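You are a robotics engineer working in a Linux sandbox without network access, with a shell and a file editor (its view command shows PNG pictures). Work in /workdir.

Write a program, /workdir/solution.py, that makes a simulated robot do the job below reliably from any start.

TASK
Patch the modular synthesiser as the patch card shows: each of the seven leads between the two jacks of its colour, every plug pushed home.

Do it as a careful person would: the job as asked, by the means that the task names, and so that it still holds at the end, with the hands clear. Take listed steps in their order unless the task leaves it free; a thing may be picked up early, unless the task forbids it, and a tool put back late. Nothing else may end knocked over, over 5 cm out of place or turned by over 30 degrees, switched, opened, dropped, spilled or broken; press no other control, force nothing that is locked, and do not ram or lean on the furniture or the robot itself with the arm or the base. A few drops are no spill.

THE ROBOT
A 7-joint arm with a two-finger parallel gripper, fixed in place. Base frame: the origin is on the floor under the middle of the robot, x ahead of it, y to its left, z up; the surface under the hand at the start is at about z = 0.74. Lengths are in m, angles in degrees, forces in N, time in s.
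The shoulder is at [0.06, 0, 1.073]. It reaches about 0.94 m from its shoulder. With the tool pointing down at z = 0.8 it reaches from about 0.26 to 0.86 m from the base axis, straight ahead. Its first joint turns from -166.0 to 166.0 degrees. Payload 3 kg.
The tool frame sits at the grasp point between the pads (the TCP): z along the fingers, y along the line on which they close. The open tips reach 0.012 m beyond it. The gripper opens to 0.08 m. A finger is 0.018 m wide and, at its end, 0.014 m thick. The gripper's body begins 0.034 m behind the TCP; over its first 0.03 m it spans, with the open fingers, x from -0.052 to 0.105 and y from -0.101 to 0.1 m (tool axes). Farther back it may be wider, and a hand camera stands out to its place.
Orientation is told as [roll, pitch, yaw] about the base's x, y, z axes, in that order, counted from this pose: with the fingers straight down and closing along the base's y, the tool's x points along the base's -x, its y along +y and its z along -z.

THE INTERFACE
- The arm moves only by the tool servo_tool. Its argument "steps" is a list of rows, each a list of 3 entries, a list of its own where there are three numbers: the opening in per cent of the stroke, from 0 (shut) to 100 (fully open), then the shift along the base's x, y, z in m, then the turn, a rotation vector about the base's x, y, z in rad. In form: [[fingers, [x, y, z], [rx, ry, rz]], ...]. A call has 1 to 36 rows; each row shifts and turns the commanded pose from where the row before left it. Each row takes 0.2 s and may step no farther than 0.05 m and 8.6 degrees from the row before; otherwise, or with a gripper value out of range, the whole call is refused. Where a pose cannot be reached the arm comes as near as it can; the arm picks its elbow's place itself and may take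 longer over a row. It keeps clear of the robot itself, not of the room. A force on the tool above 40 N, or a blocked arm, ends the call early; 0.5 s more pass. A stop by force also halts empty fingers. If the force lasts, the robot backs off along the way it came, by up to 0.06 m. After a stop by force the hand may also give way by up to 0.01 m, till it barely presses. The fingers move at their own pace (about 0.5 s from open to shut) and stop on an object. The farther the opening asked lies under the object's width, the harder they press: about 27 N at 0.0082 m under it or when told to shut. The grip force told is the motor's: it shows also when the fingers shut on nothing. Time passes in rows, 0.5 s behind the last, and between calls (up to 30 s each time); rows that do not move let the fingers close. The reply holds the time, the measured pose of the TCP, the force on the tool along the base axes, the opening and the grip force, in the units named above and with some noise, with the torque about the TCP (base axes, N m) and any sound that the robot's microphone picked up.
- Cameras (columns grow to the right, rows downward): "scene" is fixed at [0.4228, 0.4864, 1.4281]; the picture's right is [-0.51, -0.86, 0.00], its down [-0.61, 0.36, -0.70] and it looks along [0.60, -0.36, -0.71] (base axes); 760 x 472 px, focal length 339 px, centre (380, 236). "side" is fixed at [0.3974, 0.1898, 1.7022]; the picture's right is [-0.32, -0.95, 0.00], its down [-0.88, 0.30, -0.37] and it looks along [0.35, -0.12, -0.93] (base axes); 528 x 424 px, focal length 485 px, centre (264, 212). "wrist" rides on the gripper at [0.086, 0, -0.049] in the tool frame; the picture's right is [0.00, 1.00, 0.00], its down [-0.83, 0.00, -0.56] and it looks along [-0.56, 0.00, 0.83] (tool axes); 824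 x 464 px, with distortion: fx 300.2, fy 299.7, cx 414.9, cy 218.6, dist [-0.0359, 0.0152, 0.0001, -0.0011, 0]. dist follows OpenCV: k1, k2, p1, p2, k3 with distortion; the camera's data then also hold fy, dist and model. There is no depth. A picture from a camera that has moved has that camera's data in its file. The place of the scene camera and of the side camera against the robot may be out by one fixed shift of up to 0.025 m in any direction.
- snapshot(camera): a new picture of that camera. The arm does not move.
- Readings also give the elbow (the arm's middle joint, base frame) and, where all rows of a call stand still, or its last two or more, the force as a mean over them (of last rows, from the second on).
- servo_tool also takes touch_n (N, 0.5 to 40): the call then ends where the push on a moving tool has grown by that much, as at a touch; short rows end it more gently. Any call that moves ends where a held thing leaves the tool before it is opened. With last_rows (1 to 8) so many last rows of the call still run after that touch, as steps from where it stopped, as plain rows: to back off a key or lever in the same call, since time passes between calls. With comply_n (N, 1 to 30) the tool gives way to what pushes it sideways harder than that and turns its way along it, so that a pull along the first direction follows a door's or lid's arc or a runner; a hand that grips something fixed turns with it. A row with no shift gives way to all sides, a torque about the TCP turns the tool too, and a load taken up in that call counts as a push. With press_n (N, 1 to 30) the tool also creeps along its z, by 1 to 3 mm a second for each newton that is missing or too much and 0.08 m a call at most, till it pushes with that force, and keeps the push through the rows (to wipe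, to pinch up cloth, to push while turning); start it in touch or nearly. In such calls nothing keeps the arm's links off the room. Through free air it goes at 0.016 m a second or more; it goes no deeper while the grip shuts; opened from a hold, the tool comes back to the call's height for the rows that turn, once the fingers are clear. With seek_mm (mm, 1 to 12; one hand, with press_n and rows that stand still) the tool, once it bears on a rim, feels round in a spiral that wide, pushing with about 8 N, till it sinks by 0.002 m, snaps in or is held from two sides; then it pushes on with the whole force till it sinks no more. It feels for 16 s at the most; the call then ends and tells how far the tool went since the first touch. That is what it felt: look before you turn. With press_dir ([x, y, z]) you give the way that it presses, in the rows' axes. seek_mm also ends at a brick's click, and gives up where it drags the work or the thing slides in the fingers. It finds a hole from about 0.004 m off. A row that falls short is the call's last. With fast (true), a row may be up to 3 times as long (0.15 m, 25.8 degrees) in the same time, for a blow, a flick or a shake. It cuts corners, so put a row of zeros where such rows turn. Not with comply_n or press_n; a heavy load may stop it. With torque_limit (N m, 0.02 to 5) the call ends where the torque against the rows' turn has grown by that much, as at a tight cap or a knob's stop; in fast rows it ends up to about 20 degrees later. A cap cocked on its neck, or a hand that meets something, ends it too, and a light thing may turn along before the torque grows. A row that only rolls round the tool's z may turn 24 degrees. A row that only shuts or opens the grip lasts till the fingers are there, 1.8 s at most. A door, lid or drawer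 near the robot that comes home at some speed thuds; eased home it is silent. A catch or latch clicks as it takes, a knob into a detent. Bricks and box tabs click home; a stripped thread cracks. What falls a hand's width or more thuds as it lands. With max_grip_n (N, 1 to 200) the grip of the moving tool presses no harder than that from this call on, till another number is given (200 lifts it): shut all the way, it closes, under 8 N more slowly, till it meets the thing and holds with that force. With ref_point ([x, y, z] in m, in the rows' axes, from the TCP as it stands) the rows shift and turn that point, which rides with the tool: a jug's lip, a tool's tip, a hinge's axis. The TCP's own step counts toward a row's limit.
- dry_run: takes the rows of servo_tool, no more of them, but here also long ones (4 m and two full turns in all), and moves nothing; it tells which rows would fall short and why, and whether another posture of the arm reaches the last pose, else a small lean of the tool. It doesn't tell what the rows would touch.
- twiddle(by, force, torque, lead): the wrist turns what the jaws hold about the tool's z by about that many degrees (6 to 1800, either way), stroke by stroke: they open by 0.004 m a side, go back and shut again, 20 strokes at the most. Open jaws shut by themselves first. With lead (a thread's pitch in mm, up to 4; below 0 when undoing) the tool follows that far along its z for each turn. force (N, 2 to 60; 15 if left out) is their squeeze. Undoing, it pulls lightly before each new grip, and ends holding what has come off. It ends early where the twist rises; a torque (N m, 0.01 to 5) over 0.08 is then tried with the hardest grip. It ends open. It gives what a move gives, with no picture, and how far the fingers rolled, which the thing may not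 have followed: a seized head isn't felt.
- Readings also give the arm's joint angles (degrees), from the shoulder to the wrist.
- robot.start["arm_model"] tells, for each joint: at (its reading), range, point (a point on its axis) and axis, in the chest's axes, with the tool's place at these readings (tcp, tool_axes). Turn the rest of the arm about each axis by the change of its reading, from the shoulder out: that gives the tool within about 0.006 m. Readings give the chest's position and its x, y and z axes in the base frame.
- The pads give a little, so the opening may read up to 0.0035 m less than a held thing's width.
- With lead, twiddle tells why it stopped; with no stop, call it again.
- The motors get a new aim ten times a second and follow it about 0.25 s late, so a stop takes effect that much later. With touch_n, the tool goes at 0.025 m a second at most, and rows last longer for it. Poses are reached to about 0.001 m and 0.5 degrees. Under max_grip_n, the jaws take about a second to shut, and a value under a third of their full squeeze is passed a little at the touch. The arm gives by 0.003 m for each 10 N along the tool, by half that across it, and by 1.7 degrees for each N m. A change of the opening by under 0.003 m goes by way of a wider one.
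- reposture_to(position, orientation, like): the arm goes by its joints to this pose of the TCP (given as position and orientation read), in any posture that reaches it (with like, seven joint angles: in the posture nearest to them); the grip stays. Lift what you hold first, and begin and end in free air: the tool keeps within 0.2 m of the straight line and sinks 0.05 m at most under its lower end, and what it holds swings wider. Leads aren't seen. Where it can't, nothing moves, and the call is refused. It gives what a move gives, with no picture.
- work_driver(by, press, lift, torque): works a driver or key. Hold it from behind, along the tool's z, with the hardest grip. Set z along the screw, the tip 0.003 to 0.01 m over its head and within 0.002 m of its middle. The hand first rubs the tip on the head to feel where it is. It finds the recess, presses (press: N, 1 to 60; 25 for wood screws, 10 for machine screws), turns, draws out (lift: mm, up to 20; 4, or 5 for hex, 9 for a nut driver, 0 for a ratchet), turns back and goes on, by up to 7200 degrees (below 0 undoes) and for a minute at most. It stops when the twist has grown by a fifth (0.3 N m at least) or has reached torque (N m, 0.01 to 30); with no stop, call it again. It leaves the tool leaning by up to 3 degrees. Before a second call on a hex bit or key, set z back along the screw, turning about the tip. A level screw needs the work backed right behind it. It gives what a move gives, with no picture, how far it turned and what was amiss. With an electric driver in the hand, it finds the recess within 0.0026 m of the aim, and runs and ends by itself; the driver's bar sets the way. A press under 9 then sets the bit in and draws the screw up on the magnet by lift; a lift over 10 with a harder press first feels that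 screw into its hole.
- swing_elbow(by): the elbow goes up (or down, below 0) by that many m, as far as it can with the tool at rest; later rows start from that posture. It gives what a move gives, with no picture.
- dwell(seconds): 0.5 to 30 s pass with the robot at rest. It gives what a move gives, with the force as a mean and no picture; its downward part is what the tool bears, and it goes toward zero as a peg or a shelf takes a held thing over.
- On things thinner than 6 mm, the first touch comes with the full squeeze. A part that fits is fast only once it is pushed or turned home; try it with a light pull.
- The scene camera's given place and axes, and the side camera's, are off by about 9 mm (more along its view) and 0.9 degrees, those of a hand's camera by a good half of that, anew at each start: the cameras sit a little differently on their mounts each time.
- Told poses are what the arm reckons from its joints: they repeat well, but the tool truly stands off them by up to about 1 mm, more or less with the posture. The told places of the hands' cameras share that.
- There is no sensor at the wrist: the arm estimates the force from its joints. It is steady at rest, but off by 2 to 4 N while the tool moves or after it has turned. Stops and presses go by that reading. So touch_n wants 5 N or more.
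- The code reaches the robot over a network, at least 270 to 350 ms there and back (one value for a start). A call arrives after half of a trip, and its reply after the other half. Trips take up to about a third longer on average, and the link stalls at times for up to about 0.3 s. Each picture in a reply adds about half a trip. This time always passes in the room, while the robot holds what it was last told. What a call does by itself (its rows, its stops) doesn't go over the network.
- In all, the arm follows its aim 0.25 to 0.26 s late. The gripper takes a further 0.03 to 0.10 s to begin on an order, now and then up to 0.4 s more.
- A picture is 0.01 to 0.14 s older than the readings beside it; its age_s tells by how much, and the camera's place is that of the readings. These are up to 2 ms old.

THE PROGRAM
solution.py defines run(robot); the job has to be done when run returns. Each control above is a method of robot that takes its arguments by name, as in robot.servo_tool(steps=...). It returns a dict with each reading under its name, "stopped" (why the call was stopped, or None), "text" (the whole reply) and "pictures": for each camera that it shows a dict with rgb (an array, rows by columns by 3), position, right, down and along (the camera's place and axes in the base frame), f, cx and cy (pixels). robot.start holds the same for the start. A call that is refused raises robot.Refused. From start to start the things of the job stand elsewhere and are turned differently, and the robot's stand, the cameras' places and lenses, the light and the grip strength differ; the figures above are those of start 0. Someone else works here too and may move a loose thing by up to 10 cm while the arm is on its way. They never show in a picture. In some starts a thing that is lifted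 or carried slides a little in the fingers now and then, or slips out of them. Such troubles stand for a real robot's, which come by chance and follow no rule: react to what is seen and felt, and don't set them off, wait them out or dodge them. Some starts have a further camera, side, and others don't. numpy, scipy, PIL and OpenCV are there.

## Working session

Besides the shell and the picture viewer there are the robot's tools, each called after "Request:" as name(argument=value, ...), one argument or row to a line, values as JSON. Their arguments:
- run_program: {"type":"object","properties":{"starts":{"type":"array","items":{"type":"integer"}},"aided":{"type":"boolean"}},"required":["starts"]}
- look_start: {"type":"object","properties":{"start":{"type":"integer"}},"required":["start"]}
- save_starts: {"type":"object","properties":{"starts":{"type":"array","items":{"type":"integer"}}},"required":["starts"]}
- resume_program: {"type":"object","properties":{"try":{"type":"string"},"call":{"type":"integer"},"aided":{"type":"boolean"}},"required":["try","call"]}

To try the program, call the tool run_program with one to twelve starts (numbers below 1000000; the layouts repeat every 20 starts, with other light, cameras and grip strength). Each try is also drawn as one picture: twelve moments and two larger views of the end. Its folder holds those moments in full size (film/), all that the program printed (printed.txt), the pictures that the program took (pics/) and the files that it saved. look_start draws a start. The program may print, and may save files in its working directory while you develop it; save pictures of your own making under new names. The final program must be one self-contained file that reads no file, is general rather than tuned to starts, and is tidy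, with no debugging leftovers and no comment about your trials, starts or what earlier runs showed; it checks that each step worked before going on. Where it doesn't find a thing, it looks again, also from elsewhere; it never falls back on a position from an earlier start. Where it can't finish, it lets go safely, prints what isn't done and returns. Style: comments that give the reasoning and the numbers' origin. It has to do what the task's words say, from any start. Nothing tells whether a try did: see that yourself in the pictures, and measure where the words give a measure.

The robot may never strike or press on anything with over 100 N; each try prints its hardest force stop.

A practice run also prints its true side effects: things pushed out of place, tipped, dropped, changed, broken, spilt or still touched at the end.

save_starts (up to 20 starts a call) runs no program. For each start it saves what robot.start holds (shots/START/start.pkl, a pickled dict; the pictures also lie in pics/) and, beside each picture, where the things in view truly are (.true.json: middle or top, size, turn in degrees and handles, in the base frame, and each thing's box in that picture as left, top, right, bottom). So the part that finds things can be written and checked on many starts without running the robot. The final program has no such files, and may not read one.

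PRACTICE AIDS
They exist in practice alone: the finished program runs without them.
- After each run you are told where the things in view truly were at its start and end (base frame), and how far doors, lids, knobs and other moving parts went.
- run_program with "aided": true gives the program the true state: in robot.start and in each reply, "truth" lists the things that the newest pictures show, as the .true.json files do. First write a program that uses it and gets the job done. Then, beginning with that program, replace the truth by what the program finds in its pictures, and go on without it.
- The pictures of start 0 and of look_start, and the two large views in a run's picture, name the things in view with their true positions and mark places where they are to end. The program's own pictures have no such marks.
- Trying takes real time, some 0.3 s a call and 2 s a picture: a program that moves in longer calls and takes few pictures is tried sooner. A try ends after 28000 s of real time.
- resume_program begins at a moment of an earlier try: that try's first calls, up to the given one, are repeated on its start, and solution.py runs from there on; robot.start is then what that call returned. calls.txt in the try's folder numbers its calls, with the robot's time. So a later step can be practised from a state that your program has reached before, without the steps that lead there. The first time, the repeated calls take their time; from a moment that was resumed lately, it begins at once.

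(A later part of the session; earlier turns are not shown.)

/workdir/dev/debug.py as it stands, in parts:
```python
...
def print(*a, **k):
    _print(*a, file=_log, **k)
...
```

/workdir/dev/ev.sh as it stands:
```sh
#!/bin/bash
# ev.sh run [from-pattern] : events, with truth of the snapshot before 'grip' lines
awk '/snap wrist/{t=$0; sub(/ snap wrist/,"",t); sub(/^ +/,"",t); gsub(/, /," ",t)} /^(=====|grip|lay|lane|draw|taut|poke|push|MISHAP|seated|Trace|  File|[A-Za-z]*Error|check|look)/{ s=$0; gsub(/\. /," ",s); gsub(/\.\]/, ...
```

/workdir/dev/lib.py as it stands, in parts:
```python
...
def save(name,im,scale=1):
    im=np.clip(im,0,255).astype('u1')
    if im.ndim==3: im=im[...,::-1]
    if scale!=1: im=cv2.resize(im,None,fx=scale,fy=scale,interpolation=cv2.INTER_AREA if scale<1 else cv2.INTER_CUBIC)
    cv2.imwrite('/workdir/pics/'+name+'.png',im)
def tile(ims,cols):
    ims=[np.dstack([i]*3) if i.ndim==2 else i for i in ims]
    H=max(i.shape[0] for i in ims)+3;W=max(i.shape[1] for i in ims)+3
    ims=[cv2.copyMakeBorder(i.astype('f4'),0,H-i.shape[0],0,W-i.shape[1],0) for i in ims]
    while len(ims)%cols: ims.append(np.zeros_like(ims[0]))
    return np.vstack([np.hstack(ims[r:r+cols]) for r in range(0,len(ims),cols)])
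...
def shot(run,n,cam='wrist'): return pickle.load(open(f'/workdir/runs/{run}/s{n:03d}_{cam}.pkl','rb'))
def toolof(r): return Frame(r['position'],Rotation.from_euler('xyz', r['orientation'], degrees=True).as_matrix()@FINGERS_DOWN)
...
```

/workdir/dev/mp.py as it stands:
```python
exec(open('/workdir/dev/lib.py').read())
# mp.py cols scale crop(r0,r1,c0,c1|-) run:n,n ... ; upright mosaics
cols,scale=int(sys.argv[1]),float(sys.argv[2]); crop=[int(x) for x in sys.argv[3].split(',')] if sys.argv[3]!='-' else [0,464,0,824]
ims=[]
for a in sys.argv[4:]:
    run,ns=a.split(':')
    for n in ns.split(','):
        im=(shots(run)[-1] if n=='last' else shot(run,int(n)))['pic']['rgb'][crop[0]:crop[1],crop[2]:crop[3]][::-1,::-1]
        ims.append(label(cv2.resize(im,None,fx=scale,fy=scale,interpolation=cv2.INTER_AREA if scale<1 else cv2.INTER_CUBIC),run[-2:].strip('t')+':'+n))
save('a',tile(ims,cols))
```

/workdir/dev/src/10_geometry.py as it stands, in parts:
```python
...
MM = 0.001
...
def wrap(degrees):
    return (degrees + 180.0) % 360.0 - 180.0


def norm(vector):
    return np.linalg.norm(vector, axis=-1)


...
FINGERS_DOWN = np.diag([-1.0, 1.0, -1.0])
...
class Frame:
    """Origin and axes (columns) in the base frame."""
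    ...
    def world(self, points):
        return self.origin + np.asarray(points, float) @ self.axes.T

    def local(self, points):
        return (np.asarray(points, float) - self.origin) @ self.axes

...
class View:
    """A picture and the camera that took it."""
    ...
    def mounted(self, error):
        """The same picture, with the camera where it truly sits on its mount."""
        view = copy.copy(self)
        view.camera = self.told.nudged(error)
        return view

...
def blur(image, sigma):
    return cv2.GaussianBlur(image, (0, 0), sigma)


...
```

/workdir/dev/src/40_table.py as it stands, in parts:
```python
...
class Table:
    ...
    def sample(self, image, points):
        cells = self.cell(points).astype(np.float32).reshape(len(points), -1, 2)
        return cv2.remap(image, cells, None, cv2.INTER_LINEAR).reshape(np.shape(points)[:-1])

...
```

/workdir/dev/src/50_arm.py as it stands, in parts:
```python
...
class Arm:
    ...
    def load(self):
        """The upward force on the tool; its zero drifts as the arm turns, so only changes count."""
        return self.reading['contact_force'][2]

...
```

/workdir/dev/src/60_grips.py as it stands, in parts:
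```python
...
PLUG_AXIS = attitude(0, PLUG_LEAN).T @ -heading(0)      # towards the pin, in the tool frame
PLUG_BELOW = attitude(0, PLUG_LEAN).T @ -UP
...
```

View /workdir/pics/a.png

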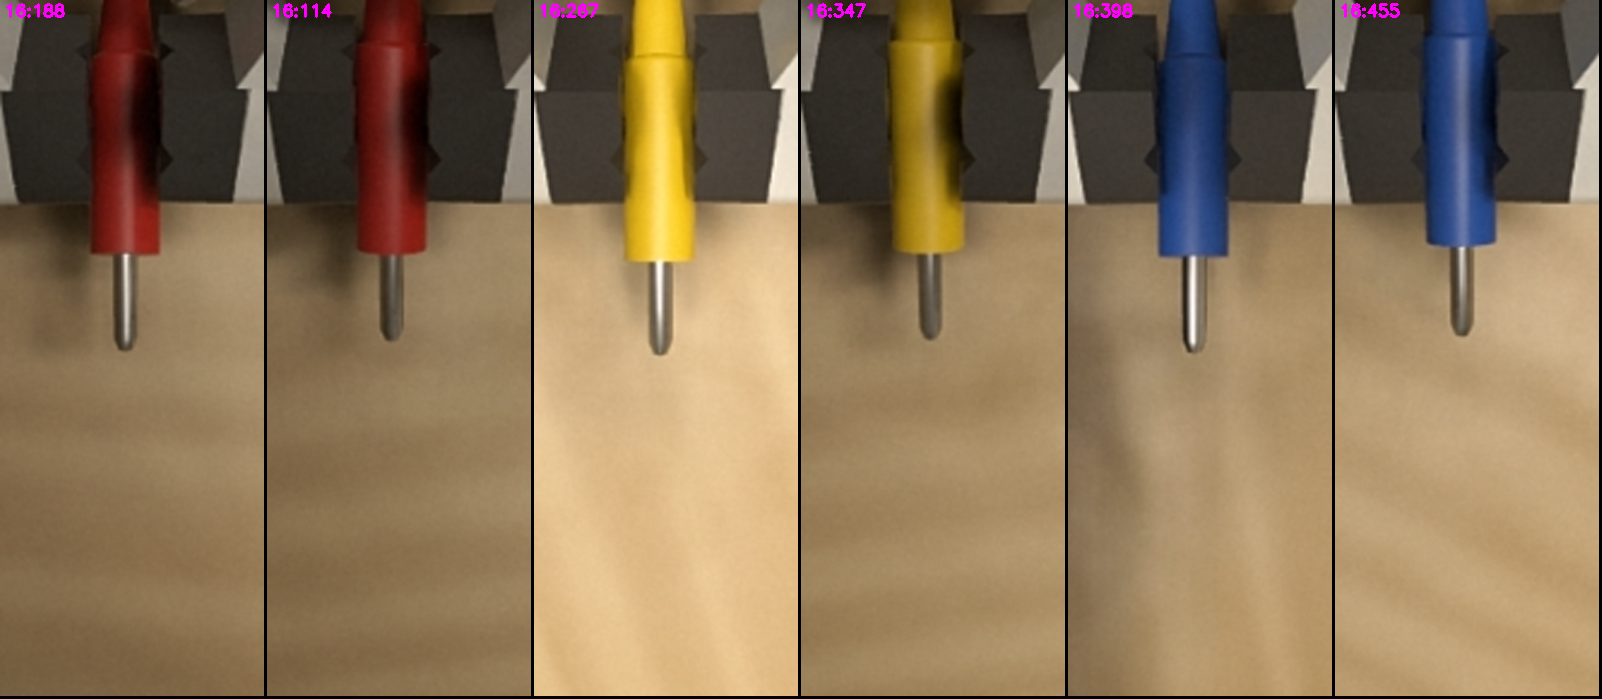

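```bash
cd /workdir; python3 dev/mp.py 8 1.8 130,440,360,470 013_start16:192,118,271,349,402,457,558,642 013_start0:75,209,325,488,658,731,787,547
```

```text
(no output)
```

View /workdir/pics/a.png

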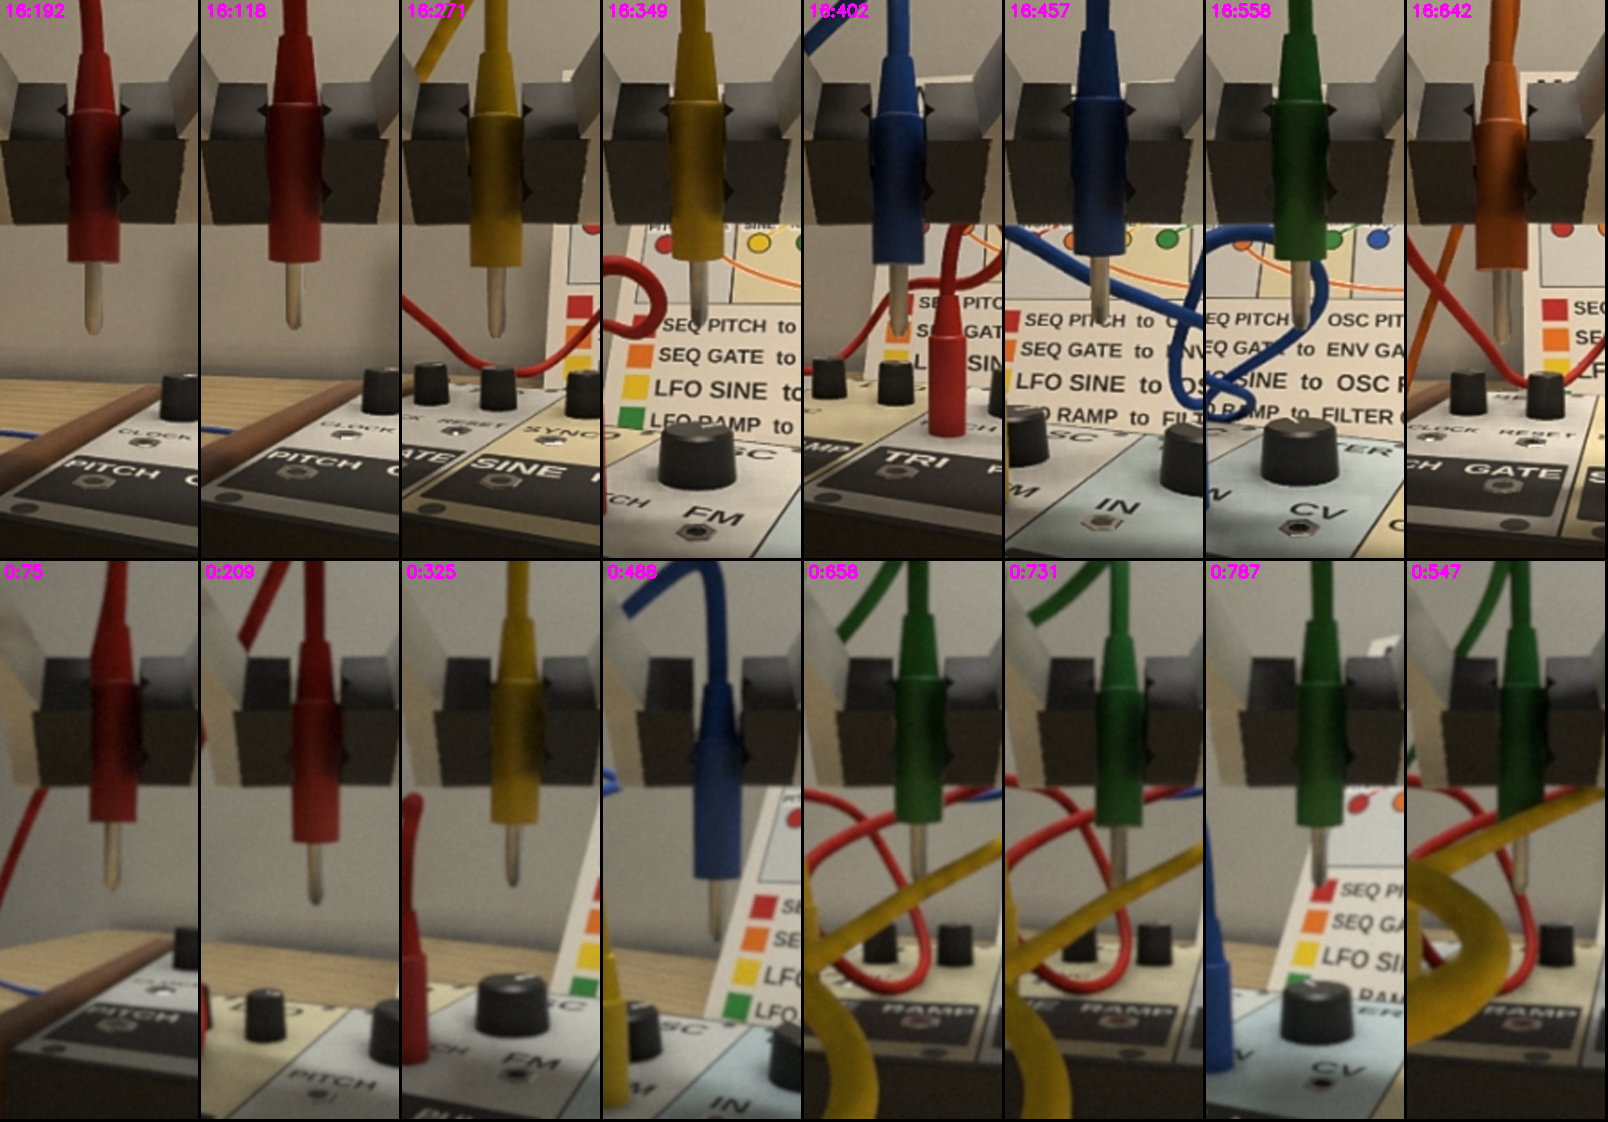

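```bash
cd /workdir; grep -l -E "comply|seek_mm|press_n" dev/*.py dev/src_v1/* ; grep -h -E "comply|seek_mm|press_n" runs/*/log.txt | cut -c1-420 | head -12
```

```text
dev/base0.py
dev/e2.py
```

```bash
cd /workdir; cat > dev/t12.py <<'E'
exec(open('/workdir/dev/lib.py').read())
import re
# collect held pictures with truth
data=[]
for d in sorted(glob.glob('runs/01[0-9]_start*')):
    run=d.split('/')[-1]
    try: st=pickle.load(open(d+'/state.pkl','rb'))
    except: continue
    L=open(f'{d}/log.txt').read().split('\n'); n=None; done=set()
    for i,l in enumerate(L):
        m=re.match(r'\s+#(\d+) snap',l)
        if m: n=int(m.group(1))
        if l.startswith('held') and n not in done:
            done.add(n)
            c=l.split()[1]; s=shot(run,n); T=toolof(s['r'])
            ps=[t for t in s['truth'] or [] if c in t['name'] and 'plug' in t['name']]
            if not ps: continue
            p=min(ps,key=lambda t:norm(np.array(t['centre'])-T.origin)); loc=T.local(p['centre'])
            if norm(loc)>0.04: continue
            lean=Rotation.from_matrix(T.axes @ FINGERS_DOWN).as_euler('ZXY', degrees=True)[2]
            low=lean>0
            t=(90-p['tilt']+45-lean) if low else p['tilt']
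            if not low:
                if abs(lean+45)>2: continue
                yaw=Rotation.from_matrix(T.axes @ FINGERS_DOWN).as_euler('ZXY', degrees=True)[0]
                t=t*np.sign(loc@PLUG_BELOW*-1e3+10.2+1e-3) if t>0 else 0
            data.append(dict(run=run,n=n,c=c,pic=s['pic'],tool=(T.origin,T.axes),mount=st['mount'],grey=st['grey'],a=loc@PLUG_AXIS*1e3,b=loc@PLUG_BELOW*1e3,y=loc[1]*1e3,t=t,low=low,rawyaw=p['yaw'],yaw=Rotation.from_matrix(T.axes @ FINGERS_DOWN).as_euler('ZXY', degrees=True)[0]))
pickle.dump(data,open('dev/held.pkl','wb')); print(len(data))
for d in data:
    if not d['low'] and abs(d['t'])>3: print(d['run'],d['n'],d['t'],round(d['b'],1),round(wrap(d['rawyaw']-d['yaw'])),end=' | ')
E
python3 dev/t12.py
```

```text
192
012_start0 55 7.0 8.6 -171 | 012_start0 63 7.0 8.6 -171 | 012_start1 109 12.0 8.8 149 | 012_start1 117 12.0 8.3 149 | 012_start1 279 5.0 9.4 168 | 012_start1 284 4.0 9.6 167 | 012_start10 55 -5.0 10.2 174 | 012_start10 136 7.0 9.6 -9 | 012_start10 153 10.0 8.9 -9 | 012_start2 55 7.0 9.1 -167 | 012_start2 60 6.0 9.1 -167 | 012_start2 233 7.0 8.6 166 | 012_start2 241 7.0 8.7 165 | 012_start7 80 9.0 8.4 139 | 012_start7 88 8.0 8.8 139 | 013_start0 75 4.0 8.5 -172 | 013_start0 137 10.0 8.1 115 | 013_start0 209 10.0 7.9 -7 | 013_start0 325 12.0 8.5 -150 | 013_start0 488 7.0 6.8 169 | 013_start0 547 5.0 9.2 -15 | 013_start0 658 14.0 7.6 -28 | 013_start0 787 15.0 7.6 104 | 013_start1 54 7.0 9.5 -161 | 013_start1 249 -4.0 11.2 171 | 013_start1 291 -8.0 11.3 -4 | 013_start1 386 15.0 8.0 53 | 013_start1 458 13.0 8.0 67 | 013_start1 677 5.0 9.2 -12 | 013_start16 54 7.0 8.9 -167 | 013_start16 118 13.0 7.5 -119 | 013_start16 271 5.0 9.6 -172 | 013_start16 349 14.0 7.7 -129 | 013_start16 457 12.0 7.6 156 | 013_start16 558 10.0 7.1 62 | 013_start2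 54 7.0 9.9 -170 | 013_start2 139 4.0 8.6 171 | 013_start2 218 9.0 9.0 162 | 
```

```bash
cd /workdir; cat > dev/t13.py <<'E'
exec(open('/workdir/dev/lib.py').read())
data=pickle.load(open('dev/held.pkl','rb'))
def outline(W):
    # (behind the front rim, across, towards the camera), weight, 0: edge runs along / 1: across
    pts=[]
    def sides(places,radii,w):
        for s,r in zip(places,radii):
            for k in(-1,1): pts.append((s,k*r,0,w,0))
    def arc(s,r,w,lim=60):
        for a in np.radians(np.linspace(-lim,lim,9)): pts.append((s,r*np.sin(a),r*np.cos(a),w,1))
    sides(np.linspace(1,5,5),[5]*5,W[0])
    sides(np.linspace(-12,-1,8),[1.75]*8,W[1])
    sides(np.linspace(28,35,8),np.interp(np.linspace(28,35,8),[26,36],[R1,R2]),W[2])
    sides(np.linspace(37,39,3),[2]*3,W[2])
    arc(0,5,W[3]); arc(26,5,W[4]); arc(36,R2,W[5],75)
    for y,s in((-1,-13.6),(-.5,-13.9),(0,-14),(.5,-13.9),(1,-13.6)): pts.append((s,y,0,W[6],1))
    return np.array(pts)
R1,R2=4.0,2.8
def prep(d):
    view=View(d['pic']).mounted(d['mount']); 
    im=blur(np.sqrt(view.rgb),0.6)
    g=[norm(cv2.Sobel(im,-1,*k,ksize=3))/8 for k in((1,0),(0,1))]
    return view,Frame(*d['tool']),[np.sqrt(x+0.02) for x in g]
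def score(view,tool,maps,O,P):
    # P[...,4]: edge, below(at front rim), tilt, side
    t=np.radians(P[...,2])[...,None]
    a=P[...,0:1]-O[:,0]*np.cos(t)+O[:,2]*np.sin(t); b=P[...,1:2]-O[:,0]*np.sin(t)-O[:,2]*np.cos(t)
    X=(a[...,None]*PLUG_AXIS+b[...,None]*PLUG_BELOW+(O[:,1]+P[...,3:4])[...,None]*np.array([0,1,0]))*MM
    X=tool.world(X).reshape(-1,len(O),3); k=O[:,4]==1
    return (view.sample(X[:,~k],maps[0])@O[~k,3]+view.sample(X[:,k],maps[1])@O[k,3]).reshape(P.shape[:-1])
def fit(d,O):
    view,tool,maps=prep(d)
    p=np.array([d['a']+11,10,5,0.])
    for spans in ([(0,1),(0,1),(0,1),(1.5,13)],[(2.5,16),(3,13),(15,16),(0,1)],[(.4,7),(.6,7),(3,13),(.3,5)]):
        G=p+np.stack(np.meshgrid(*[np.linspace(-s,s,n) for s,n in spans],indexing='ij'),-1).reshape(-1,4)
        S=score(view,tool,maps,O,G); p=G[S.argmax()]
    return p,S.max()/O[:,3].sum()
if __name__=='__main__':
    O=outline([1,.5,.5,1,1,1,1])
    R=[fit(d,O) for d in data]; P=np.array([r[0] for r in R]); t=np.array([d['t'] for d in data]); low=np.array([d['low'] for d in data])
    bc=P[:,1]-11*np.sin(np.radians(P[:,2])); b=np.array([d['b'] for d in data])
    for m in(low,~low):
        e=(P[:,2]-t)[m]; print('tilt err',np.percentile(e,[2,10,25,50,75,90,98]).round(1),'b err',np.percentile((bc-b)[m],[2,10,50,90,98]).round(1), np.polyfit(t[m],P[m,2],1))
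    for d,r in zip(data,R):
        if abs(r[0][2]-d['t'])>4: print(d['run'],d['n'],d['c'],d['low'],round(d['t']),r[0].round(1),round(r[1],2))
E
time python3 dev/t13.py | head -50
```

```text
tilt err [-2.3 -1.2  0.2  1.5  2.8  5.   6.2] b err [-0.8 -0.1  0.8  2.2  3.5] [0.8041 2.2742]
tilt err [-5.6 -2.5 -1.   1.   2.5  4.5  7. ] b err [-0.   0.6  2.3  3.5  4.3] [0.785  1.4711]
012_start1 163 yellow False -1 [19.4 13.6  4.   0.8] 1.15
012_start1 198 yellow False 2 [ 9.2  9.2 -3.5  1.1] 1.19
012_start1 203 yellow False 2 [ 7.2 13.6 -2.5  1. ] 0.85
012_start1 241 yellow False -1 [19.3 13.1  3.5  0.6] 1.16
012_start1 284 blue False 4 [17.8 11.9  9.5  0.8] 1.07
012_start1 328 blue False -2 [19.8 13.4  5.   0.8] 0.98
012_start1 347 blue False 0 [18.6 13.4  4.5  0.8] 1.48
012_start10 55 red False -5 [17.9 13.6  6.   0.2] 1.29
012_start10 90 red True -1 [20.  13.6  4.5 -0.5] 0.79
012_start10 91 red True -1 [20.  12.6  5.  -0.5] 0.77
012_start10 131 yellow True -6 [18.5 13.6  2.5 -0.8] 0.95
012_start10 132 yellow True -6 [18.5 13.6  2.  -0.8] 0.95
012_start10 136 yellow False 7 [18.7 11.7 -1.5 -0.4] 1.19
012_start10 153 yellow False 10 [18.1 12.9 -2.  -0.8] 0.92
012_start2 51 red True 7 [18.7 12.6 11.5  0.9] 0.82
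012_start2 131 yellow True 4 [19.  12.8  9.5  0.5] 0.77
012_start2 132 yellow True 4 [19.  12.8  9.5  0.5] 0.78
012_start2 195 yellow False -1 [20.  13.4  3.5 -0.5] 1.02
012_start2 228 blue True 8 [19.  11.9 13.   0.8] 0.79
012_start2 229 blue True 8 [18.9 12.1 13.   0.8] 0.8
012_start2 241 blue False 7 [18.9 13.6 12.5 -0.2] 1.14
012_start7 88 red False 8 [17.5 13.6 12.5  1. ] 1.49
013_start0 207 red True 11 [23.4 12.6  5.  -0.2] 0.91
013_start1 171 yellow False -1 [18.7 13.6  4.   0.8] 1.26
013_start1 249 yellow False -4 [17.1 13.6  2.   0.8] 1.3
013_start1 291 blue False -8 [20.2 13.6 -1.  -0.6] 1.3
013_start1 726 green True -1 [17.1 12.5  3.5  0.2] 1.08
013_start2 50 red True 7 [19.4 13.2 13.   0.8] 0.82
013_start2 214 blue True 9 [19.  12.2 14.5  0.8] 0.79
013_start2 298 green True 3 [18.5 13.6  8.   0.6] 0.72
real	0m32.804s
user	0m29.769s
sys	0m3.799s
```

```bash
cd /workdir; cat > dev/t14.py <<'E'
exec(open('/workdir/dev/t13.py').read().split("if __name__")[0])
O=outline([1,.5,.5,1,1,1,1])
ims=[];gs=[]
s=np.arange(-18,44,.1); y=np.arange(-8,8.01,.1)
for d in data:
    if abs(d['t'])>1 or d['a']<6 or d['a']>11: continue
    view,tool,maps=prep(d)
    G=np.stack(np.meshgrid(d['a']+11+np.linspace(-2,2,41),[d['b']],[d['t']],np.linspace(-1.5,1.5,21),indexing='ij'),-1).reshape(-1,4)
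    p=G[score(view,tool,maps,outline([1,0,0,1,0,0,0]),G).argmax()]
    X=((p[0]-s)[:,None,None]*PLUG_AXIS+p[1]*PLUG_BELOW+(y+p[3])[None,:,None]*np.array([0,1,0]))*MM
    X=tool.world(X); gs.append([view.sample(X,m)**2 for m in maps]); ims.append(view.sample(X))
print(len(gs)); g=np.mean(gs,0)
from scipy.signal import find_peaks
for sv in(-10,-5,2,4,24,28,31,34,38):
    r=g[0][np.argmin(abs(s-sv))]; print('s',sv,y[find_peaks(r,prominence=.05)[0]].round(1))
for yv in(0,2.3,3,4.5):
    r=(g[1][:,np.argmin(abs(y-yv))]+g[1][:,np.argmin(abs(y+yv))]); k=find_peaks(r,prominence=.03)[0]; print('y',yv,s[k].round(1),r[k].round(2))
save('a',tile([np.mean(ims,0)[::-1],g[0][::-1]*200,g[1][::-1]*300],3),1.4)
E
python3 dev/t14.py
```

```text
77
s -10 [-7.  -1.7 -0.5  0.6  1.7  3.4]
s -5 [-4.9 -1.7 -0.6  0.6  1.7  6.8]
s 2 [-4.9 -1.3  0.9  4.9]
s 4 [-4.9 -1.3  1.   4.9]
s 24 [-4.6  4.3]
s 28 [-4.8 -3.6  3.5  4.7]
s 31 [-4.8 -3.3  3.2  4.7]
s 34 [-6.4 -3.   2.8]
s 38 [-1.9  1.8  4.2]
y 0 [-15.9 -13.8 -12.6  -7.2   0.3   4.8  14.5  20.1  22.8  26.6  27.4  33.6  37.2  39.7  41.4] [0.52 2.44 1.59 0.41 3.72 0.25 0.32 0.3  0.29 1.48 1.37 0.28 0.39 0.29 0.3 ]
y 2.3 [-16.2 -14.1 -11.8 -10.2  -6.6   0.2  10.9  17.5  20.4  26.5  27.3  36.5  41.3] [0.48 0.38 0.51 0.53 0.77 4.22 0.41 0.35 0.36 1.2  0.88 2.22 0.35]
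y 3 [-16.5 -15.3 -14.1 -11.8  -9.6  -5.9  -2.8   0.2  10.6  18.4  26.4  30.2  33.   36.4  39.1  41.7] [0.44 0.43 0.4  0.47 0.52 0.78 0.39 4.61 0.48 0.41 1.52 0.59 0.69 1.12 0.25 0.3 ]
y 4.5 [-15.3 -11.3  -6.7  -5.8  -4.2  -3.    0.2   7.6   8.8  15.   19.   26.2  29.7  31.9  37.2] [0.41 0.56 0.75 0.76 0.46 0.36 3.75 0.79 1.08 0.46 0.44 2.36 0.65 0.75 0.34]
```

```bash
cd /workdir; cat > dev/t15.py <<'E'
exec(open('/workdir/dev/t13.py').read().split("if __name__")[0])
def outline(W,rb=4.9,zr=2.,sr=26.,ss=36.,tip=-14.):
    pts=[]
    def sides(places,radii,w):
        for s,r in zip(places,radii):
            for k in(-1,1): pts.append((s,k*r,0,w,0))
    sides(np.linspace(1,5,5),[rb]*5,W[0])
    sides(np.linspace(-12,-1,8),[1.7]*8,W[1])
    sides(np.linspace(28,35,8),np.interp(np.linspace(28,35,8),[26,36],[3.8,2.7]),W[2])
    sides(np.linspace(37.5,39,3),[1.9]*3,W[2])
    for a in np.radians(np.linspace(-65,65,9)): pts.append((0,5*np.sin(a),5*np.cos(a),W[3],1))
    for y in(-4.6,-4.3,-4,4,4.3,4.6): pts.append((sr,y,zr,W[4],1))
    for y in(-2.5,-2.2,2.2,2.5): pts.append((ss,y,1,W[5],1))
    for y,s in((-1,.3),(-.5,.1),(0,0),(.5,.1),(1,.3)): pts.append((tip+s,y,0,W[6],1))
    return np.array(pts)
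PR=[prep(d) for d in data]
def fit(i,O):
    view,tool,maps=PR[i]; d=data[i]
    p=np.array([d['a']+11,10,5,0.])
    for spans in ([(1.5,7),(0,1),(0,1),(1.5,13)],[(1.5,7),(3,7),(15,11),(0,1)],[(.4,5),(1,9),(4,9),(.3,3)],[(.15,3),(.5,5),(1.5,7),(.1,3)]):
        G=p+np.stack(np.meshgrid(*[np.linspace(-s,s,n) if n>1 else [0] for s,n in spans],indexing='ij'),-1).reshape(-1,4)
        S=score(view,tool,maps,O,G); p=G[S.argmax()]
    return p,S.max()/O[:,3].sum()
t=np.array([d['t'] for d in data]); low=np.array([d['low'] for d in data]); b=np.array([d['b'] for d in data])
def ev(O,show=False):
    R=[fit(i,O) for i in range(len(data))]; P=np.array([r[0] for r in R])
    bc=P[:,1]-11*np.sin(np.radians(P[:,2]))
    for m in(low,~low):
        e=(P[:,2]-t)[m]; print('  tilt',np.percentile(e,[2,10,25,50,75,90,98]).round(1),'b',np.percentile((bc-b)[m],[2,10,50,90,98]).round(1), np.polyfit(t[m],P[m,2],1).round(2))
    if show:
      for d,r in zip(data,R):
        if abs(r[0][2]-d['t'])>3.5: print(d['run'],d['n'],d['c'],d['low'],round(d['t']),round(d['b'],1),r[0].round(1),round(r[1],2))
if __name__=='__main__':
  for W,k in (([1,.5,.5,1,1,1,1],{}),([1,.5,.5,1,1,2,2],{}),([1,.5,.5,1,2,2,0],{}),([1,.5,.5,1,0,2,2],{}),([0,0,0,1,1.5,2,2],{})):
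    print(W,k); ev(outline(W,**k))
E
time python3 dev/t15.py
```

```text
[1, 0.5, 0.5, 1, 1, 1, 1] {}
  tilt [-2.7 -0.7  0.4  1.3  2.1  2.8  4.2] b [-0.8 -0.3  0.4  1.4  2.1] [0.82 1.83]
  tilt [-4.1 -2.   0.   1.5  2.5  4.   5.1] b [-0.2  0.3  1.7  3.6  4.2] [0.79 1.73]
[1, 0.5, 0.5, 1, 1, 2, 2] {}
  tilt [-2.6 -0.4  0.6  1.5  2.2  2.9  4.5] b [-1.1 -0.6  0.3  1.2  2.2] [0.8  2.05]
  tilt [-4.6 -2.   0.   1.5  2.5  4.   5. ] b [-2.2  0.1  1.4  3.3  3.9] [0.8  1.73]
[1, 0.5, 0.5, 1, 2, 2, 0] {}
  tilt [-4.6 -1.4  0.7  3.1  5.   6.3  7.3] b [-1.4 -0.7  1.1  2.5  3.2] [0.81 3.32]
  tilt [-2.2  0.5  2.   3.   4.5  5.5  8.5] b [0.2 0.8 2.5 3.8 4.4] [0.95 3.1 ]
[1, 0.5, 0.5, 1, 0, 2, 2] {}
  tilt [-2.1 -0.5  0.5  1.2  2.1  2.7  4. ] b [-1.3 -0.7  0.1  0.6  1.9] [0.82 1.85]
  tilt [-6.6 -3.  -1.5  0.   1.5  3.   5.1] b [-3.6 -1.1  0.7  2.9  4. ] [0.83 0.42]
[0, 0, 0, 1, 1.5, 2, 2] {}
  tilt [-1.  -0.2  0.4  1.5  2.3  3.5  4.8] b [-1.8 -0.5  0.3  1.1  1.8] [0.83 2.19]
  tilt [-6.6 -1.6 -0.2  1.5  3.   4.5  6.2] b [-2.7  0.1  1.6  3.1  3.9] [0.81 1.97]
real	0m32.113s
user	0m30.490s
sys	0m1.811s
```

```bash
cd /workdir; cp solution.py dev/sol013.py; cat runs/013_start0/calls.txt | sed -n 138,144p | cut -c1-200; cat > solution.py <<'E'
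Z=[0,[0,0,0],[0,0,0]]
def show(r):
    print(r['t'],r['position'],r['orientation'],r['contact_force'],r['ft_torque'],r['width'],[l[:140] for l in r['text'].split('\n') if l.startswith(('heard','stopped','press','seek','comply','felt'))])
def run(robot):
    show(robot.start)
    for k in range(4):
        r=robot.servo_tool(steps=[Z]*10,comply_n=2,press_n=13,press_dir=[0,0,-1]); show(r)
        if 'snap' in r['text']: break
    r=robot.snapshot(camera='wrist')
    print([(t['centre'],t['tilt']) for t in r['truth'] if t['name']=='red patch plug'])
E
```

```text
138 250.1 s dry_run
139 251.3 s servo_tool
140 252.6 s servo_tool
141 254.6 s servo_tool
142 255.7 s servo_tool
143 258.0 s servo_tool
144 259.5 s servo_tool
```

Request:
resume_program(
  try="013_start0",
  call=141,
  aided=true,
)

```text
start 0: the program ran to its end; ended at 267 s after 5 calls; force stops 0; side effects: red patch lead a is still touched; picture: runs/014_start0/film.png
truly, at the start (base frame, m): red modular lead middle [0.846, 0.308, 0.743]; red patch plug middle [0.843, 0.2, 0.745], turned 166.0 degrees; red patch plug middle [0.884, 0.207, 0.745], turned 171.0 degrees; blue modular lead middle [0.76, 0.362, 0.743]; blue patch plug middle [0.731, 0.257, 0.745], turned 5.0 degrees; blue patch plug middle [0.772, 0.254, 0.745], turned 155.0 degrees; pink modular lead middle [0.652, 0.361, 0.743]; pink patch plug middle [0.61, 0.261, 0.745], turned -1.0 degrees; pink patch plug middle [0.651, 0.253, 0.745], turned 148.0 degrees; yellow modular lead middle [0.504, 0.237, 0.743]; yellow patch plug middle [0.448, 0.144, 0.745], turned -10.0 degrees; yellow patch plug middle [0.487, 0.129, 0.745], turned 45.0 degrees; green modular lead middle [0.798, -0.346, 0.743]; green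 patch plug middle [0.772, -0.241, 0.745], turned 170.0 degrees; green patch plug middle [0.814, -0.239, 0.745], turned 28.0 degrees; orange modular lead middle [0.695, -0.343, 0.743]
truly, at the end (base frame, m): red modular lead middle [0.591, 0.129, 0.805]; red patch plug middle [0.625, 0.152, 0.807], turned 150.0 degrees; red patch plug middle [0.443, 0.148, 0.751], turned -34.0 degrees; blue modular lead middle [0.757, 0.362, 0.743]; blue patch plug middle [0.707, 0.261, 0.745], turned 6.0 degrees; blue patch plug middle [0.772, 0.254, 0.745], turned 155.0 degrees; pink modular lead middle [0.652, 0.361, 0.743]; pink patch plug middle [0.61, 0.261, 0.745], turned -1.0 degrees; pink patch plug middle [0.65, 0.253, 0.745], turned 134.0 degrees; yellow modular lead middle [0.504, 0.236, 0.743]; yellow patch plug middle [0.452, 0.141, 0.745], turned -18.0 degrees; yellow patch plug middle [0.487, 0.129, 0.745], turned 131.0 degrees; green modular lead middle [0.798, -0.346, 0.743]; green patch plug middle [0.772, -0.241, 0.745], turned 170.0 degrees; green patch plug middle [0.814, -0.239, 0.745], turned 28.0 degrees; orange modular lead middle [0.695, -0.343, 0.743]
254.6 [0.618, 0.1479, 0.8178] [0.4, -45.1, 34.7] [-1.6, 1.2, 7.1] [0.02, 0.07, 0.01] 0.0092 []
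257.5 [0.618, 0.1475, 0.8156] [0.3, -45.9, 35.3] [-2.0, 0.3, 13.1] [0.11, 0.04, 0.1] 0.0092 []
260.3 [0.618, 0.1475, 0.8156] [0.3, -45.9, 35.3] [-2.1, 0.3, 13.2] [0.09, 0.02, 0.09] 0.0092 []
263.1 [0.618, 0.1475, 0.8156] [0.3, -45.9, 35.3] [-2.1, 0.4, 13.4] [0.1, 0.03, 0.07] 0.0092 []
266.0 [0.6181, 0.1475, 0.8156] [0.3, -46.0, 35.3] [-1.9, 0.3, 13.2] [0.09, 0.03, 0.1] 0.0092 []
[([0.625, 0.152, 0.807], 11), ([0.443, 0.148, 0.751], 69)]
```

```bash
cd /workdir; cat > solution.py <<'E'
import numpy as np
Z=[0,[0,0,0],[0,0,0]]
def show(r):
    print(r['t'],r['position'],r['orientation'],r['contact_force'],r['ft_torque'],r['width'],[l[:140] for l in r['text'].split('\n') if l.startswith(('heard','stopped','press','seek','comply','felt'))])
def run(robot):
    show(robot.start); h=np.array([np.cos(.61),np.sin(.61),0])
    for k in (0,1.5,1.5,1.5,1.5,1.5):
        r=robot.servo_tool(steps=[[0,(h*k/3000).tolist(),[0,0,0]]]*3+[Z]*2,press_n=13,press_dir=[0,0,-1]); show(r)
        print([(t['centre'],t['tilt']) for t in robot.snapshot(camera='wrist')['truth'] if t['name']=='red patch plug'][:1])
        if 'snap' in r['text']: break
E
```

```text
(no output)
```

Request:
resume_program(
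  try="013_start0",
  call=141,
  aided=true,
)

```text
start 0: the program ran to its end; ended at 269 s after 12 calls; force stops 0; side effects: red patch lead a is still touched; picture: runs/015_start0/film.png
truly, at the start (base frame, m): red modular lead middle [0.846, 0.308, 0.743]; red patch plug middle [0.843, 0.2, 0.745], turned 166.0 degrees; red patch plug middle [0.884, 0.207, 0.745], turned 171.0 degrees; blue modular lead middle [0.76, 0.362, 0.743]; blue patch plug middle [0.731, 0.257, 0.745], turned 5.0 degrees; blue patch plug middle [0.772, 0.254, 0.745], turned 155.0 degrees; pink modular lead middle [0.652, 0.361, 0.743]; pink patch plug middle [0.61, 0.261, 0.745], turned -1.0 degrees; pink patch plug middle [0.651, 0.253, 0.745], turned 148.0 degrees; yellow modular lead middle [0.504, 0.237, 0.743]; yellow patch plug middle [0.448, 0.144, 0.745], turned -10.0 degrees; yellow patch plug middle [0.487, 0.129, 0.745], turned 45.0 degrees; green modular lead middle [0.798, -0.346, 0.743]; green patch plug middle [0.772, -0.241, 0.745], turned 170.0 degrees; green patch plug middle [0.814, -0.239, 0.745], turned 28.0 degrees; orange modular lead middle [0.695, -0.343, 0.743]
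truly, at the end (base frame, m): red modular lead middle [0.594, 0.131, 0.805]; red patch plug middle [0.628, 0.155, 0.805], turned 149.0 degrees; red patch plug middle [0.444, 0.148, 0.751], turned -40.0 degrees; blue modular lead middle [0.757, 0.362, 0.743]; blue patch plug middle [0.707, 0.261, 0.745], turned 6.0 degrees; blue patch plug middle [0.772, 0.254, 0.745], turned 155.0 degrees; pink modular lead middle [0.652, 0.361, 0.743]; pink patch plug middle [0.61, 0.261, 0.745], turned -1.0 degrees; pink patch plug middle [0.65, 0.253, 0.745], turned 134.0 degrees; yellow modular lead middle [0.504, 0.236, 0.743]; yellow patch plug middle [0.452, 0.141, 0.745], turned -18.0 degrees; yellow patch plug middle [0.487, 0.129, 0.745], turned 131.0 degrees; green modular lead middle [0.798, -0.346, 0.743]; green patch plug middle [0.772, -0.241, 0.745], turned 170.0 degrees; green patch plug middle [0.814, -0.239, 0.745], turned 28.0 degrees; orange modular lead middle [0.695, -0.343, 0.743]
254.6 [0.618, 0.1479, 0.8178] [0.4, -45.1, 34.7] [-1.6, 1.2, 7.1] [0.02, 0.07, 0.01] 0.0092 []
256.5 [0.6182, 0.1477, 0.8158] [0.5, -45.3, 34.7] [-1.0, 1.6, 12.5] [0.15, -0.01, 0.13] 0.0092 []
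[([0.625, 0.152, 0.807], 11)]
258.9 [0.6183, 0.1478, 0.8158] [0.4, -45.0, 34.7] [-3.2, -0.5, 13.1] [0.06, 0.01, 0.11] 0.0092 []
[([0.625, 0.153, 0.807], 10)]
261.3 [0.6185, 0.1479, 0.8158] [0.3, -44.9, 34.7] [-4.5, -1.4, 13.9] [0.02, 0.08, 0.13] 0.0092 []
[([0.625, 0.153, 0.807], 10)]
263.7 [0.6204, 0.149, 0.8152] [0.3, -45.0, 34.7] [-3.6, 0.4, 12.5] [-0.03, 0.0, 0.0] 0.0092 []
[([0.626, 0.153, 0.807], 6)]
266.1 [0.6216, 0.1499, 0.8143] [0.3, -44.9, 34.7] [-3.9, -1.2, 11.0] [0.04, 0.02, 0.04] 0.0092 []
[([0.627, 0.154, 0.806], 4)]
268.5 [0.6228, 0.1508, 0.8131] [0.3, -44.9, 34.7] [-4.1, -0.4, 10.7] [-0.08, -0.04, -0.02] 0.0092 []
[([0.628, 0.155, 0.805], 1)]
```

```bash
cd /workdir; dev/ev.sh 013_start2 "===== orange" | cut -c1-150 | head -60; ls runs/013_start2/film; awk '/===== orange/{f=1} f&&/snap wrist/{print $1}' runs/013_start2/log.txt | tr '\n' ' '
```

```text
===== orange 8
grip orange ready [248 -88 -45] [-106 45 0] 0.5 | #353 
grip orange ready [259 -53 -45] [-107 45 0] 2.2
grip orange barrel [248 -88 -45] [74 0 0] 3.5
lay [ -60 -234 -46] -75 0.4
===== orange 8
grip orange ready [ -56 -228 -45] [-80 45 0] 0.4 | #373 
lane [-205 -248 -45] -21
poke 0 0 1.9 -4 | #385 
poke 2.7 9 5.8 4
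push 0 ['snap'] -0.3 15
===== orange 9
grip orange barrel [-193 -143 -45] [2 0 0] 3.0 | #400 
draw [-126 -263 -45] [-0 30 0]
===== orange 9
grip orange barrel [-158 -167 -45] [27 0 0] 3.1 | #417 
draw [-126 -263 -45] [-0 30 0]
===== orange 9
grip orange barrel [-154 -168 -45] [26 0 0] 3.1 | #434 
draw [-126 -263 -45] [-0 30 0]
===== orange 9
grip orange barrel [-156 -172 -45] [24 0 0] 3.1 | #451 
draw [-126 -263 -45] [-0 30 0]
===== orange 9
lane [-205 -248 -45] -21
poke 0 0 6.4 -2 | #476 
push 0 ['snap'] 0.2 6
===== orange 9
grip orange barrel [-130 -98 -45] [185 30 0] 6.6 | #489 
grip orange barrel [-122 -109 -45] [ -4 -15 0] 4.5 | #492 
grip orange cable [-237 59 -45] [41 30 0] 10.5 | #495 
lane [-205 -248 -45] -21
poke 0 0 7.2 5 | #508 
push 0 ['snap'] 1.5 9
seated 9
00_0s.png
01_40s.png
02_80s.png
03_119s.png
04_179s.png
05_248s.png
06_320s.png
07_444s.png
08_611s.png
09_753s.png
10_880s.png
11_1001s.png
#351 #353 #358 #373 #376 #381 #385 #400 #403 #417 #420 #434 #437 #451 #454 #468 #476 #489 #492 #495 #498 #508 #520 
```

```bash
cd /workdir; python3 dev/mp.py 3 0.65 - 013_start2:400,403,417,420,451,489 013_start16:last
```

```text
(no output)
```

View /workdir/pics/a.png

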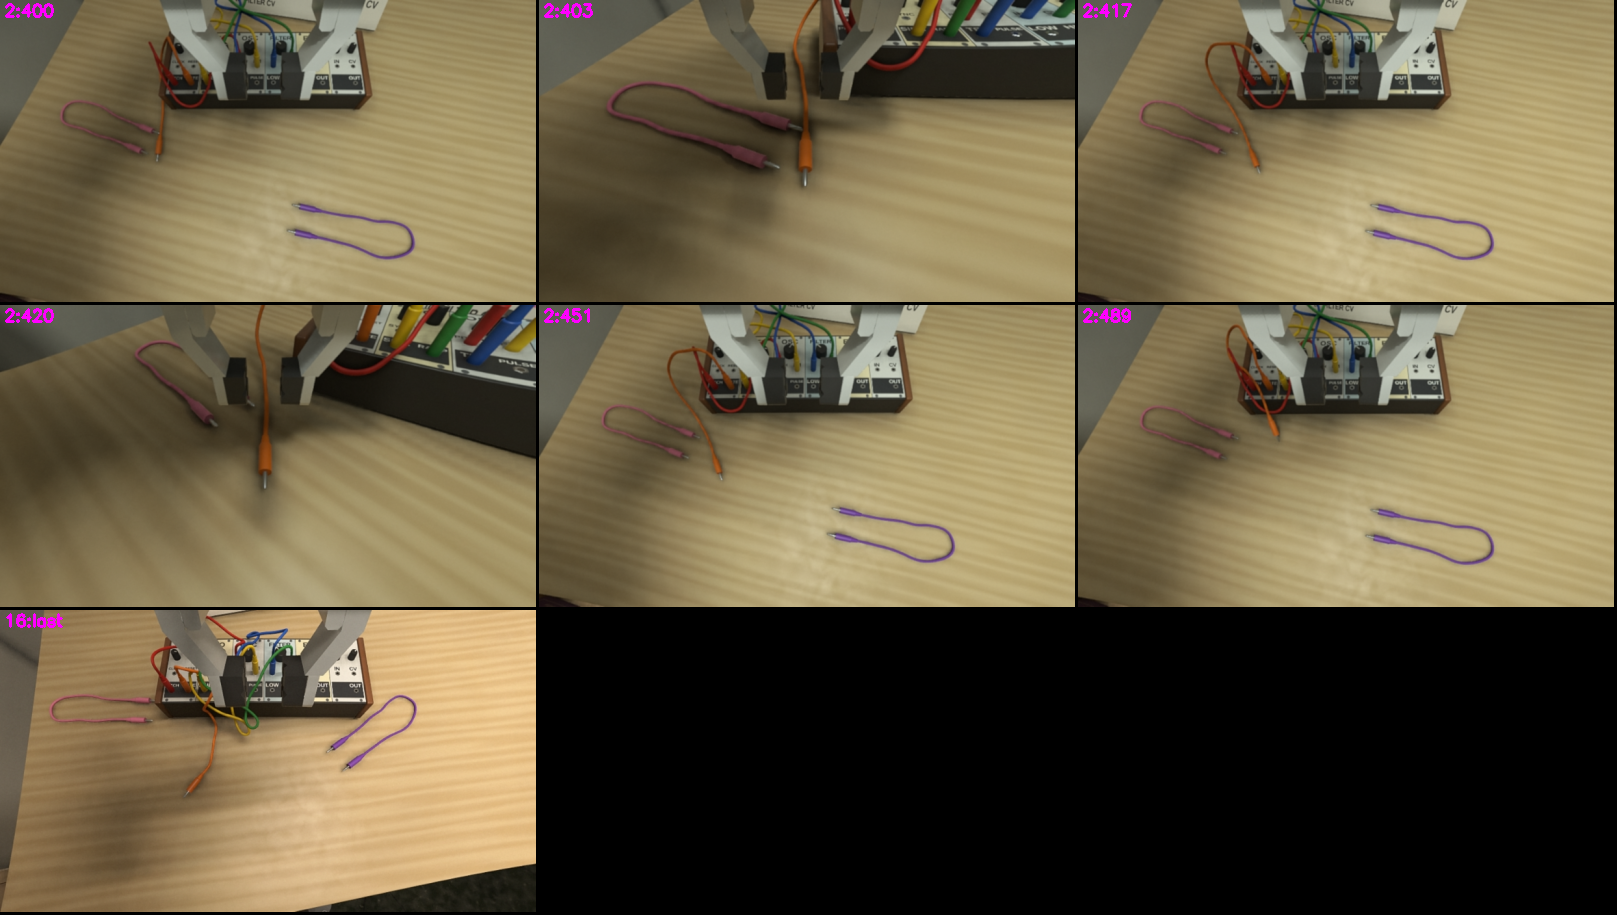

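```bash
cd /workdir; python3 dev/stat.py 012; for r in 012_start0 012_start1 012_start2 012_start7 012_start10; do dev/ev.sh $r | grep -A12 "^lane" | grep -E "^(lane|grip)" | cut -c1-120 | head -12; done; sed -n '/def carry_first/,/def carry_second/p' dev/src_v1/*.py | head -40
```

```text
012_start0 
  red: lay ..S L7>(14,110 t90 b) D>(5,226 t87 r) .S 
  yel: ..S L0>(1,140 t90 b) D>(-10,135 t90 b) D>(-10,136 t90 b) D>(-6,138 t90 b) .......!tpdnf
012_start1 
  red: lay .S L14>(-6,153 t75 b) D>(37,176 t81 b) D>(41,180 t80 r) ..S 
  yel: lay .j S L0>(-32,96 t61 b) D>(4,198 t90 r) !npsbt D>(4,202 t90 r) .S 
  blu: lay !npsbt lay !ifnwt !npsbt .j j j j !tpdng .S
012_start10 
  red: lay .S L0>(0,122 t76 b) D>(8,204 t90 r) .S 
  yel: lay .....S L0>(-33,132 t90 b) D>(-42,112 t90 b) D>(-39,112 t90 b) D>(-42,118 t90 b)
012_start2 
  red: lay .S L0>(5,104 t90 b) D>(5,218 t90 r) .S 
  yel: lay .S L0>(-33,134 t90 b) D>(-55,101 t90 b) D>(7,215 t90 r) .S 
  blu: lay ..S L0>(-32,120 t69 b) D>(-16,149 t90 b) D>(0,206 t90 r) .S
012_start7 
  red: lay .S L0>(-75,176 t83 b) ..j j j S 
  yel: lay .S L0>(-70,133 t90 b) D>(-40,123 t90 b) D>(-25,130 t90 b) D>(-41,126 t90 b)
lane [-128 -251 -46] 7
grip red barrel [-142 -151 -46] [26 0 0] 3.1 | #70 [-153 -44 11] t1 [-140 -153 -46] t90
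grip red ready [-150 -266 -46] [ 0 45 0] 0.1 | #86 [-153 -44 11] t1 [-149 -269 -45] t87
grip yellow ready [-187 -216 -46] [57 45 0] 0.0 | #110 [-184 -218 -46] t90 [-158 -178 -46] t90
lane [ -98 -253 -46] 0
grip yellow barrel [-100 -180 -46] [30 0 0] 3.0 | #139 [-97 -43 11] t1 [-97 -183 -46] t90
grip yellow barrel [-110 -175 -46] [29 0 0] 3.0 | #155 [-97 -43 11] t1 [-108 -178 -46] t90
grip yellow barrel [-110 -176 -46] [28 0 0] 3.0 | #171 [-97 -43 11] t1 [-108 -179 -46] t90
lane [ -98 -253 -46] 0
lane [-103 -247 -46] 14
grip red barrel [-164 -194 -46] [189 0 0] 4.6 | #66 [-160 -196 -43] t75 [-154 -42 11] t1
grip red barrel [-120 -217 -46] [51 0 0] 3.0 | #82 [-117 -219 -44] t81 [-154 -42 11] t1
grip red ready [-116 -221 -46] [51 45 0] 0.8 | #98 [-113 -223 -44] t80 [-154 -42 11] t1
lane [ -98 -253 -46] 0
grip yellow barrel [-134 -136 -45] [ 17 -15 0] 4.4 | #171 [-98 -43 11] t1 [-130 -139 -38] t61
grip yellow ready [ -96 -240 -46] [18 45 0] 0.2 | #187 [-98 -43 11] t1 [-94 -241 -46] t90
grip yellow barrel [ -18 -176 -46] [-4 0 0] 3.0 | #209 [-98 -43 11] t0 [-18 -179 -43] t75
lane [ -42 -253 -46] 0
grip blue barrel [ -3 -182 -46] [-1 0 0] 3.0 | #290 [-77 -186 -44] t79 [-3 -185 -35] t51
grip blue ready [ -2 -153 -46] [178 45 0] 0.0 | #293 [-77 -186 -44] t79 [-3 -185 -35] t51
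grip blue barrel [ -4 -179 -46] [1 0 0] 3.0 | #296 [-77 -186 -44] t79 [-3 -185 -35] t51
lane [-154 -253 -45] 0
grip red barrel [-150 -145 -45] [ 22 -15 0] 3.3 | #66 [-155 -43 12] t1 [-149 -147 -45] t90
grip red ready [-149 -259 -45] [-2 45 0] 0.2 | #82 [-155 -43 12] t0 [-149 -261 -45] t90
grip yellow barrel [-236 -198 -45] [94 0 0] 3.3 | #106 [-231 -240 -45] t90 [-234 -198 -45] t90
lane [ -98 -253 -45] 0
grip yellow barrel [-132 -175 -45] [26 0 0] 3.0 | #147 [-131 -177 -45] t90 [-99 -44 11] t1
grip yellow barrel [-153 -142 -45] [ 24 -15 0] 3.3 | #163 [-153 -144 -45] t90 [-99 -44 11] t1
grip yellow ready [ -92 -255 -45] [10 45 0] 0.2 | #179 [-91 -258 -45] t90 [-99 -44 11] t0
lane [ -42 -253 -46] 0
grip blue barrel [ -76 -161 -45] [25 0 0] 3.0 | #248 [-74 -163 -40] t69 [-42 -42 11] t1
grip blue barrel [ -60 -191 -45] [29 0 0] 3.0 | #264 [-58 -192 -45] t90 [-43 -43 11] t0
grip blue ready [ -43 -248 -46] [25 45 0] 0.1 | #280 [-42 -249 -46] t90 [-43 -43 11] t0
lane [-154 -253 -45] 0
grip red barrel [-231 -217 -46] [203 0 0] 4.4 | #66 [-229 -219 -44] t83 [-154 -43 10] t1
grip red ready [-228 -222 -46] [18 45 0] 1.1 | #69 [-229 -219 -44] t83 [-154 -43 10] t1
lane [ -98 -253 -45] 0
grip yellow barrel [-169 -173 -46] [19 0 0] 3.0 | #144 [-168 -176 -46] t90 [-99 -43 11] t1
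grip yellow barrel [-139 -164 -46] [33 0 0] 3.0 | #160 [-138 -166 -46] t90 [-99 -43 11] t1
grip yellow barrel [-125 -171 -46] [39 0 0] 3.0 | #176 [-123 -173 -46] t90 [-98 -43 11] t1
lane [-154 -253 -45] 0
grip red barrel [-156 -163 -45] [20 0 0] 3.0 | #66 [-154 -44 11] t1 [-154 -165 -42] t76
grip red ready [-146 -246 -45] [-9 45 0] 0.0 | #82 [-155 -43 11] t1 [-146 -247 -45] t90
grip yellow barrel [-218 -135 -45] [99 15 0] 3.4 | #106 [-216 -135 -45] t90 [-225 -89 -45] t90
lane [ -98 -253 -45] 0
grip yellow barrel [-131 -172 -45] [24 0 0] 3.0 | #160 [-98 -43 11] t1 [-131 -175 -45] t90
grip yellow barrel [-141 -153 -45] [25 0 0] 3.0 | #176 [-98 -43 11] t1 [-140 -155 -45] t90
    def carry_first(self, colour, jack):
        """Lands the hanging plug well in front of the jack and draws the cable out straight from there."""
        arm, target = self.arm, raised(self.panel.world(jack_point(jack)), TABLE_Z)

        def cost(angle):
            way = -heading(self.panel.yaw + angle)
            return (abs(angle) / 20 + self.crowding(colour, target + 0.21 * way, target + 0.31 * way, 0.07) / 100
                    + 100 * max(0, self.table.overhang(target + 0.3 * way) + 0.03))

        angle = min(range(-25, 26, 5), key=cost)
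        way = -heading(self.panel.yaw + angle)
        reach = next((far for far in np.arange(0.30, 0.22, -0.01) if self.table.overhang(target + far * way) < -0.03), 0.22)
        print('lane', angle, reach)
        tip = self.held_tip(colour)
        swung = self.panel.yaw + 55
        self.hang()
        arm.move(Pose(raised(target + reach * way, HANG_Z), swung, 0))
        arm.move(Pose(raised(target + reach * way, TABLE_Z + HANG_LENGTH), swung, 0),
                 Pose(raised(target + 0.19 * way, TABLE_Z + 0.29), swung, -25),
                 Pose(raised(target + 0.08 * way, TABLE_Z + 0.19), swung - 5, -PLUG_LEAN),
                 self.over(tip, jack_point(jack), 45 * MM, self.plug_yaw(jack)), step=0.03)

    def carry_second(self, colour, first, jack):
```

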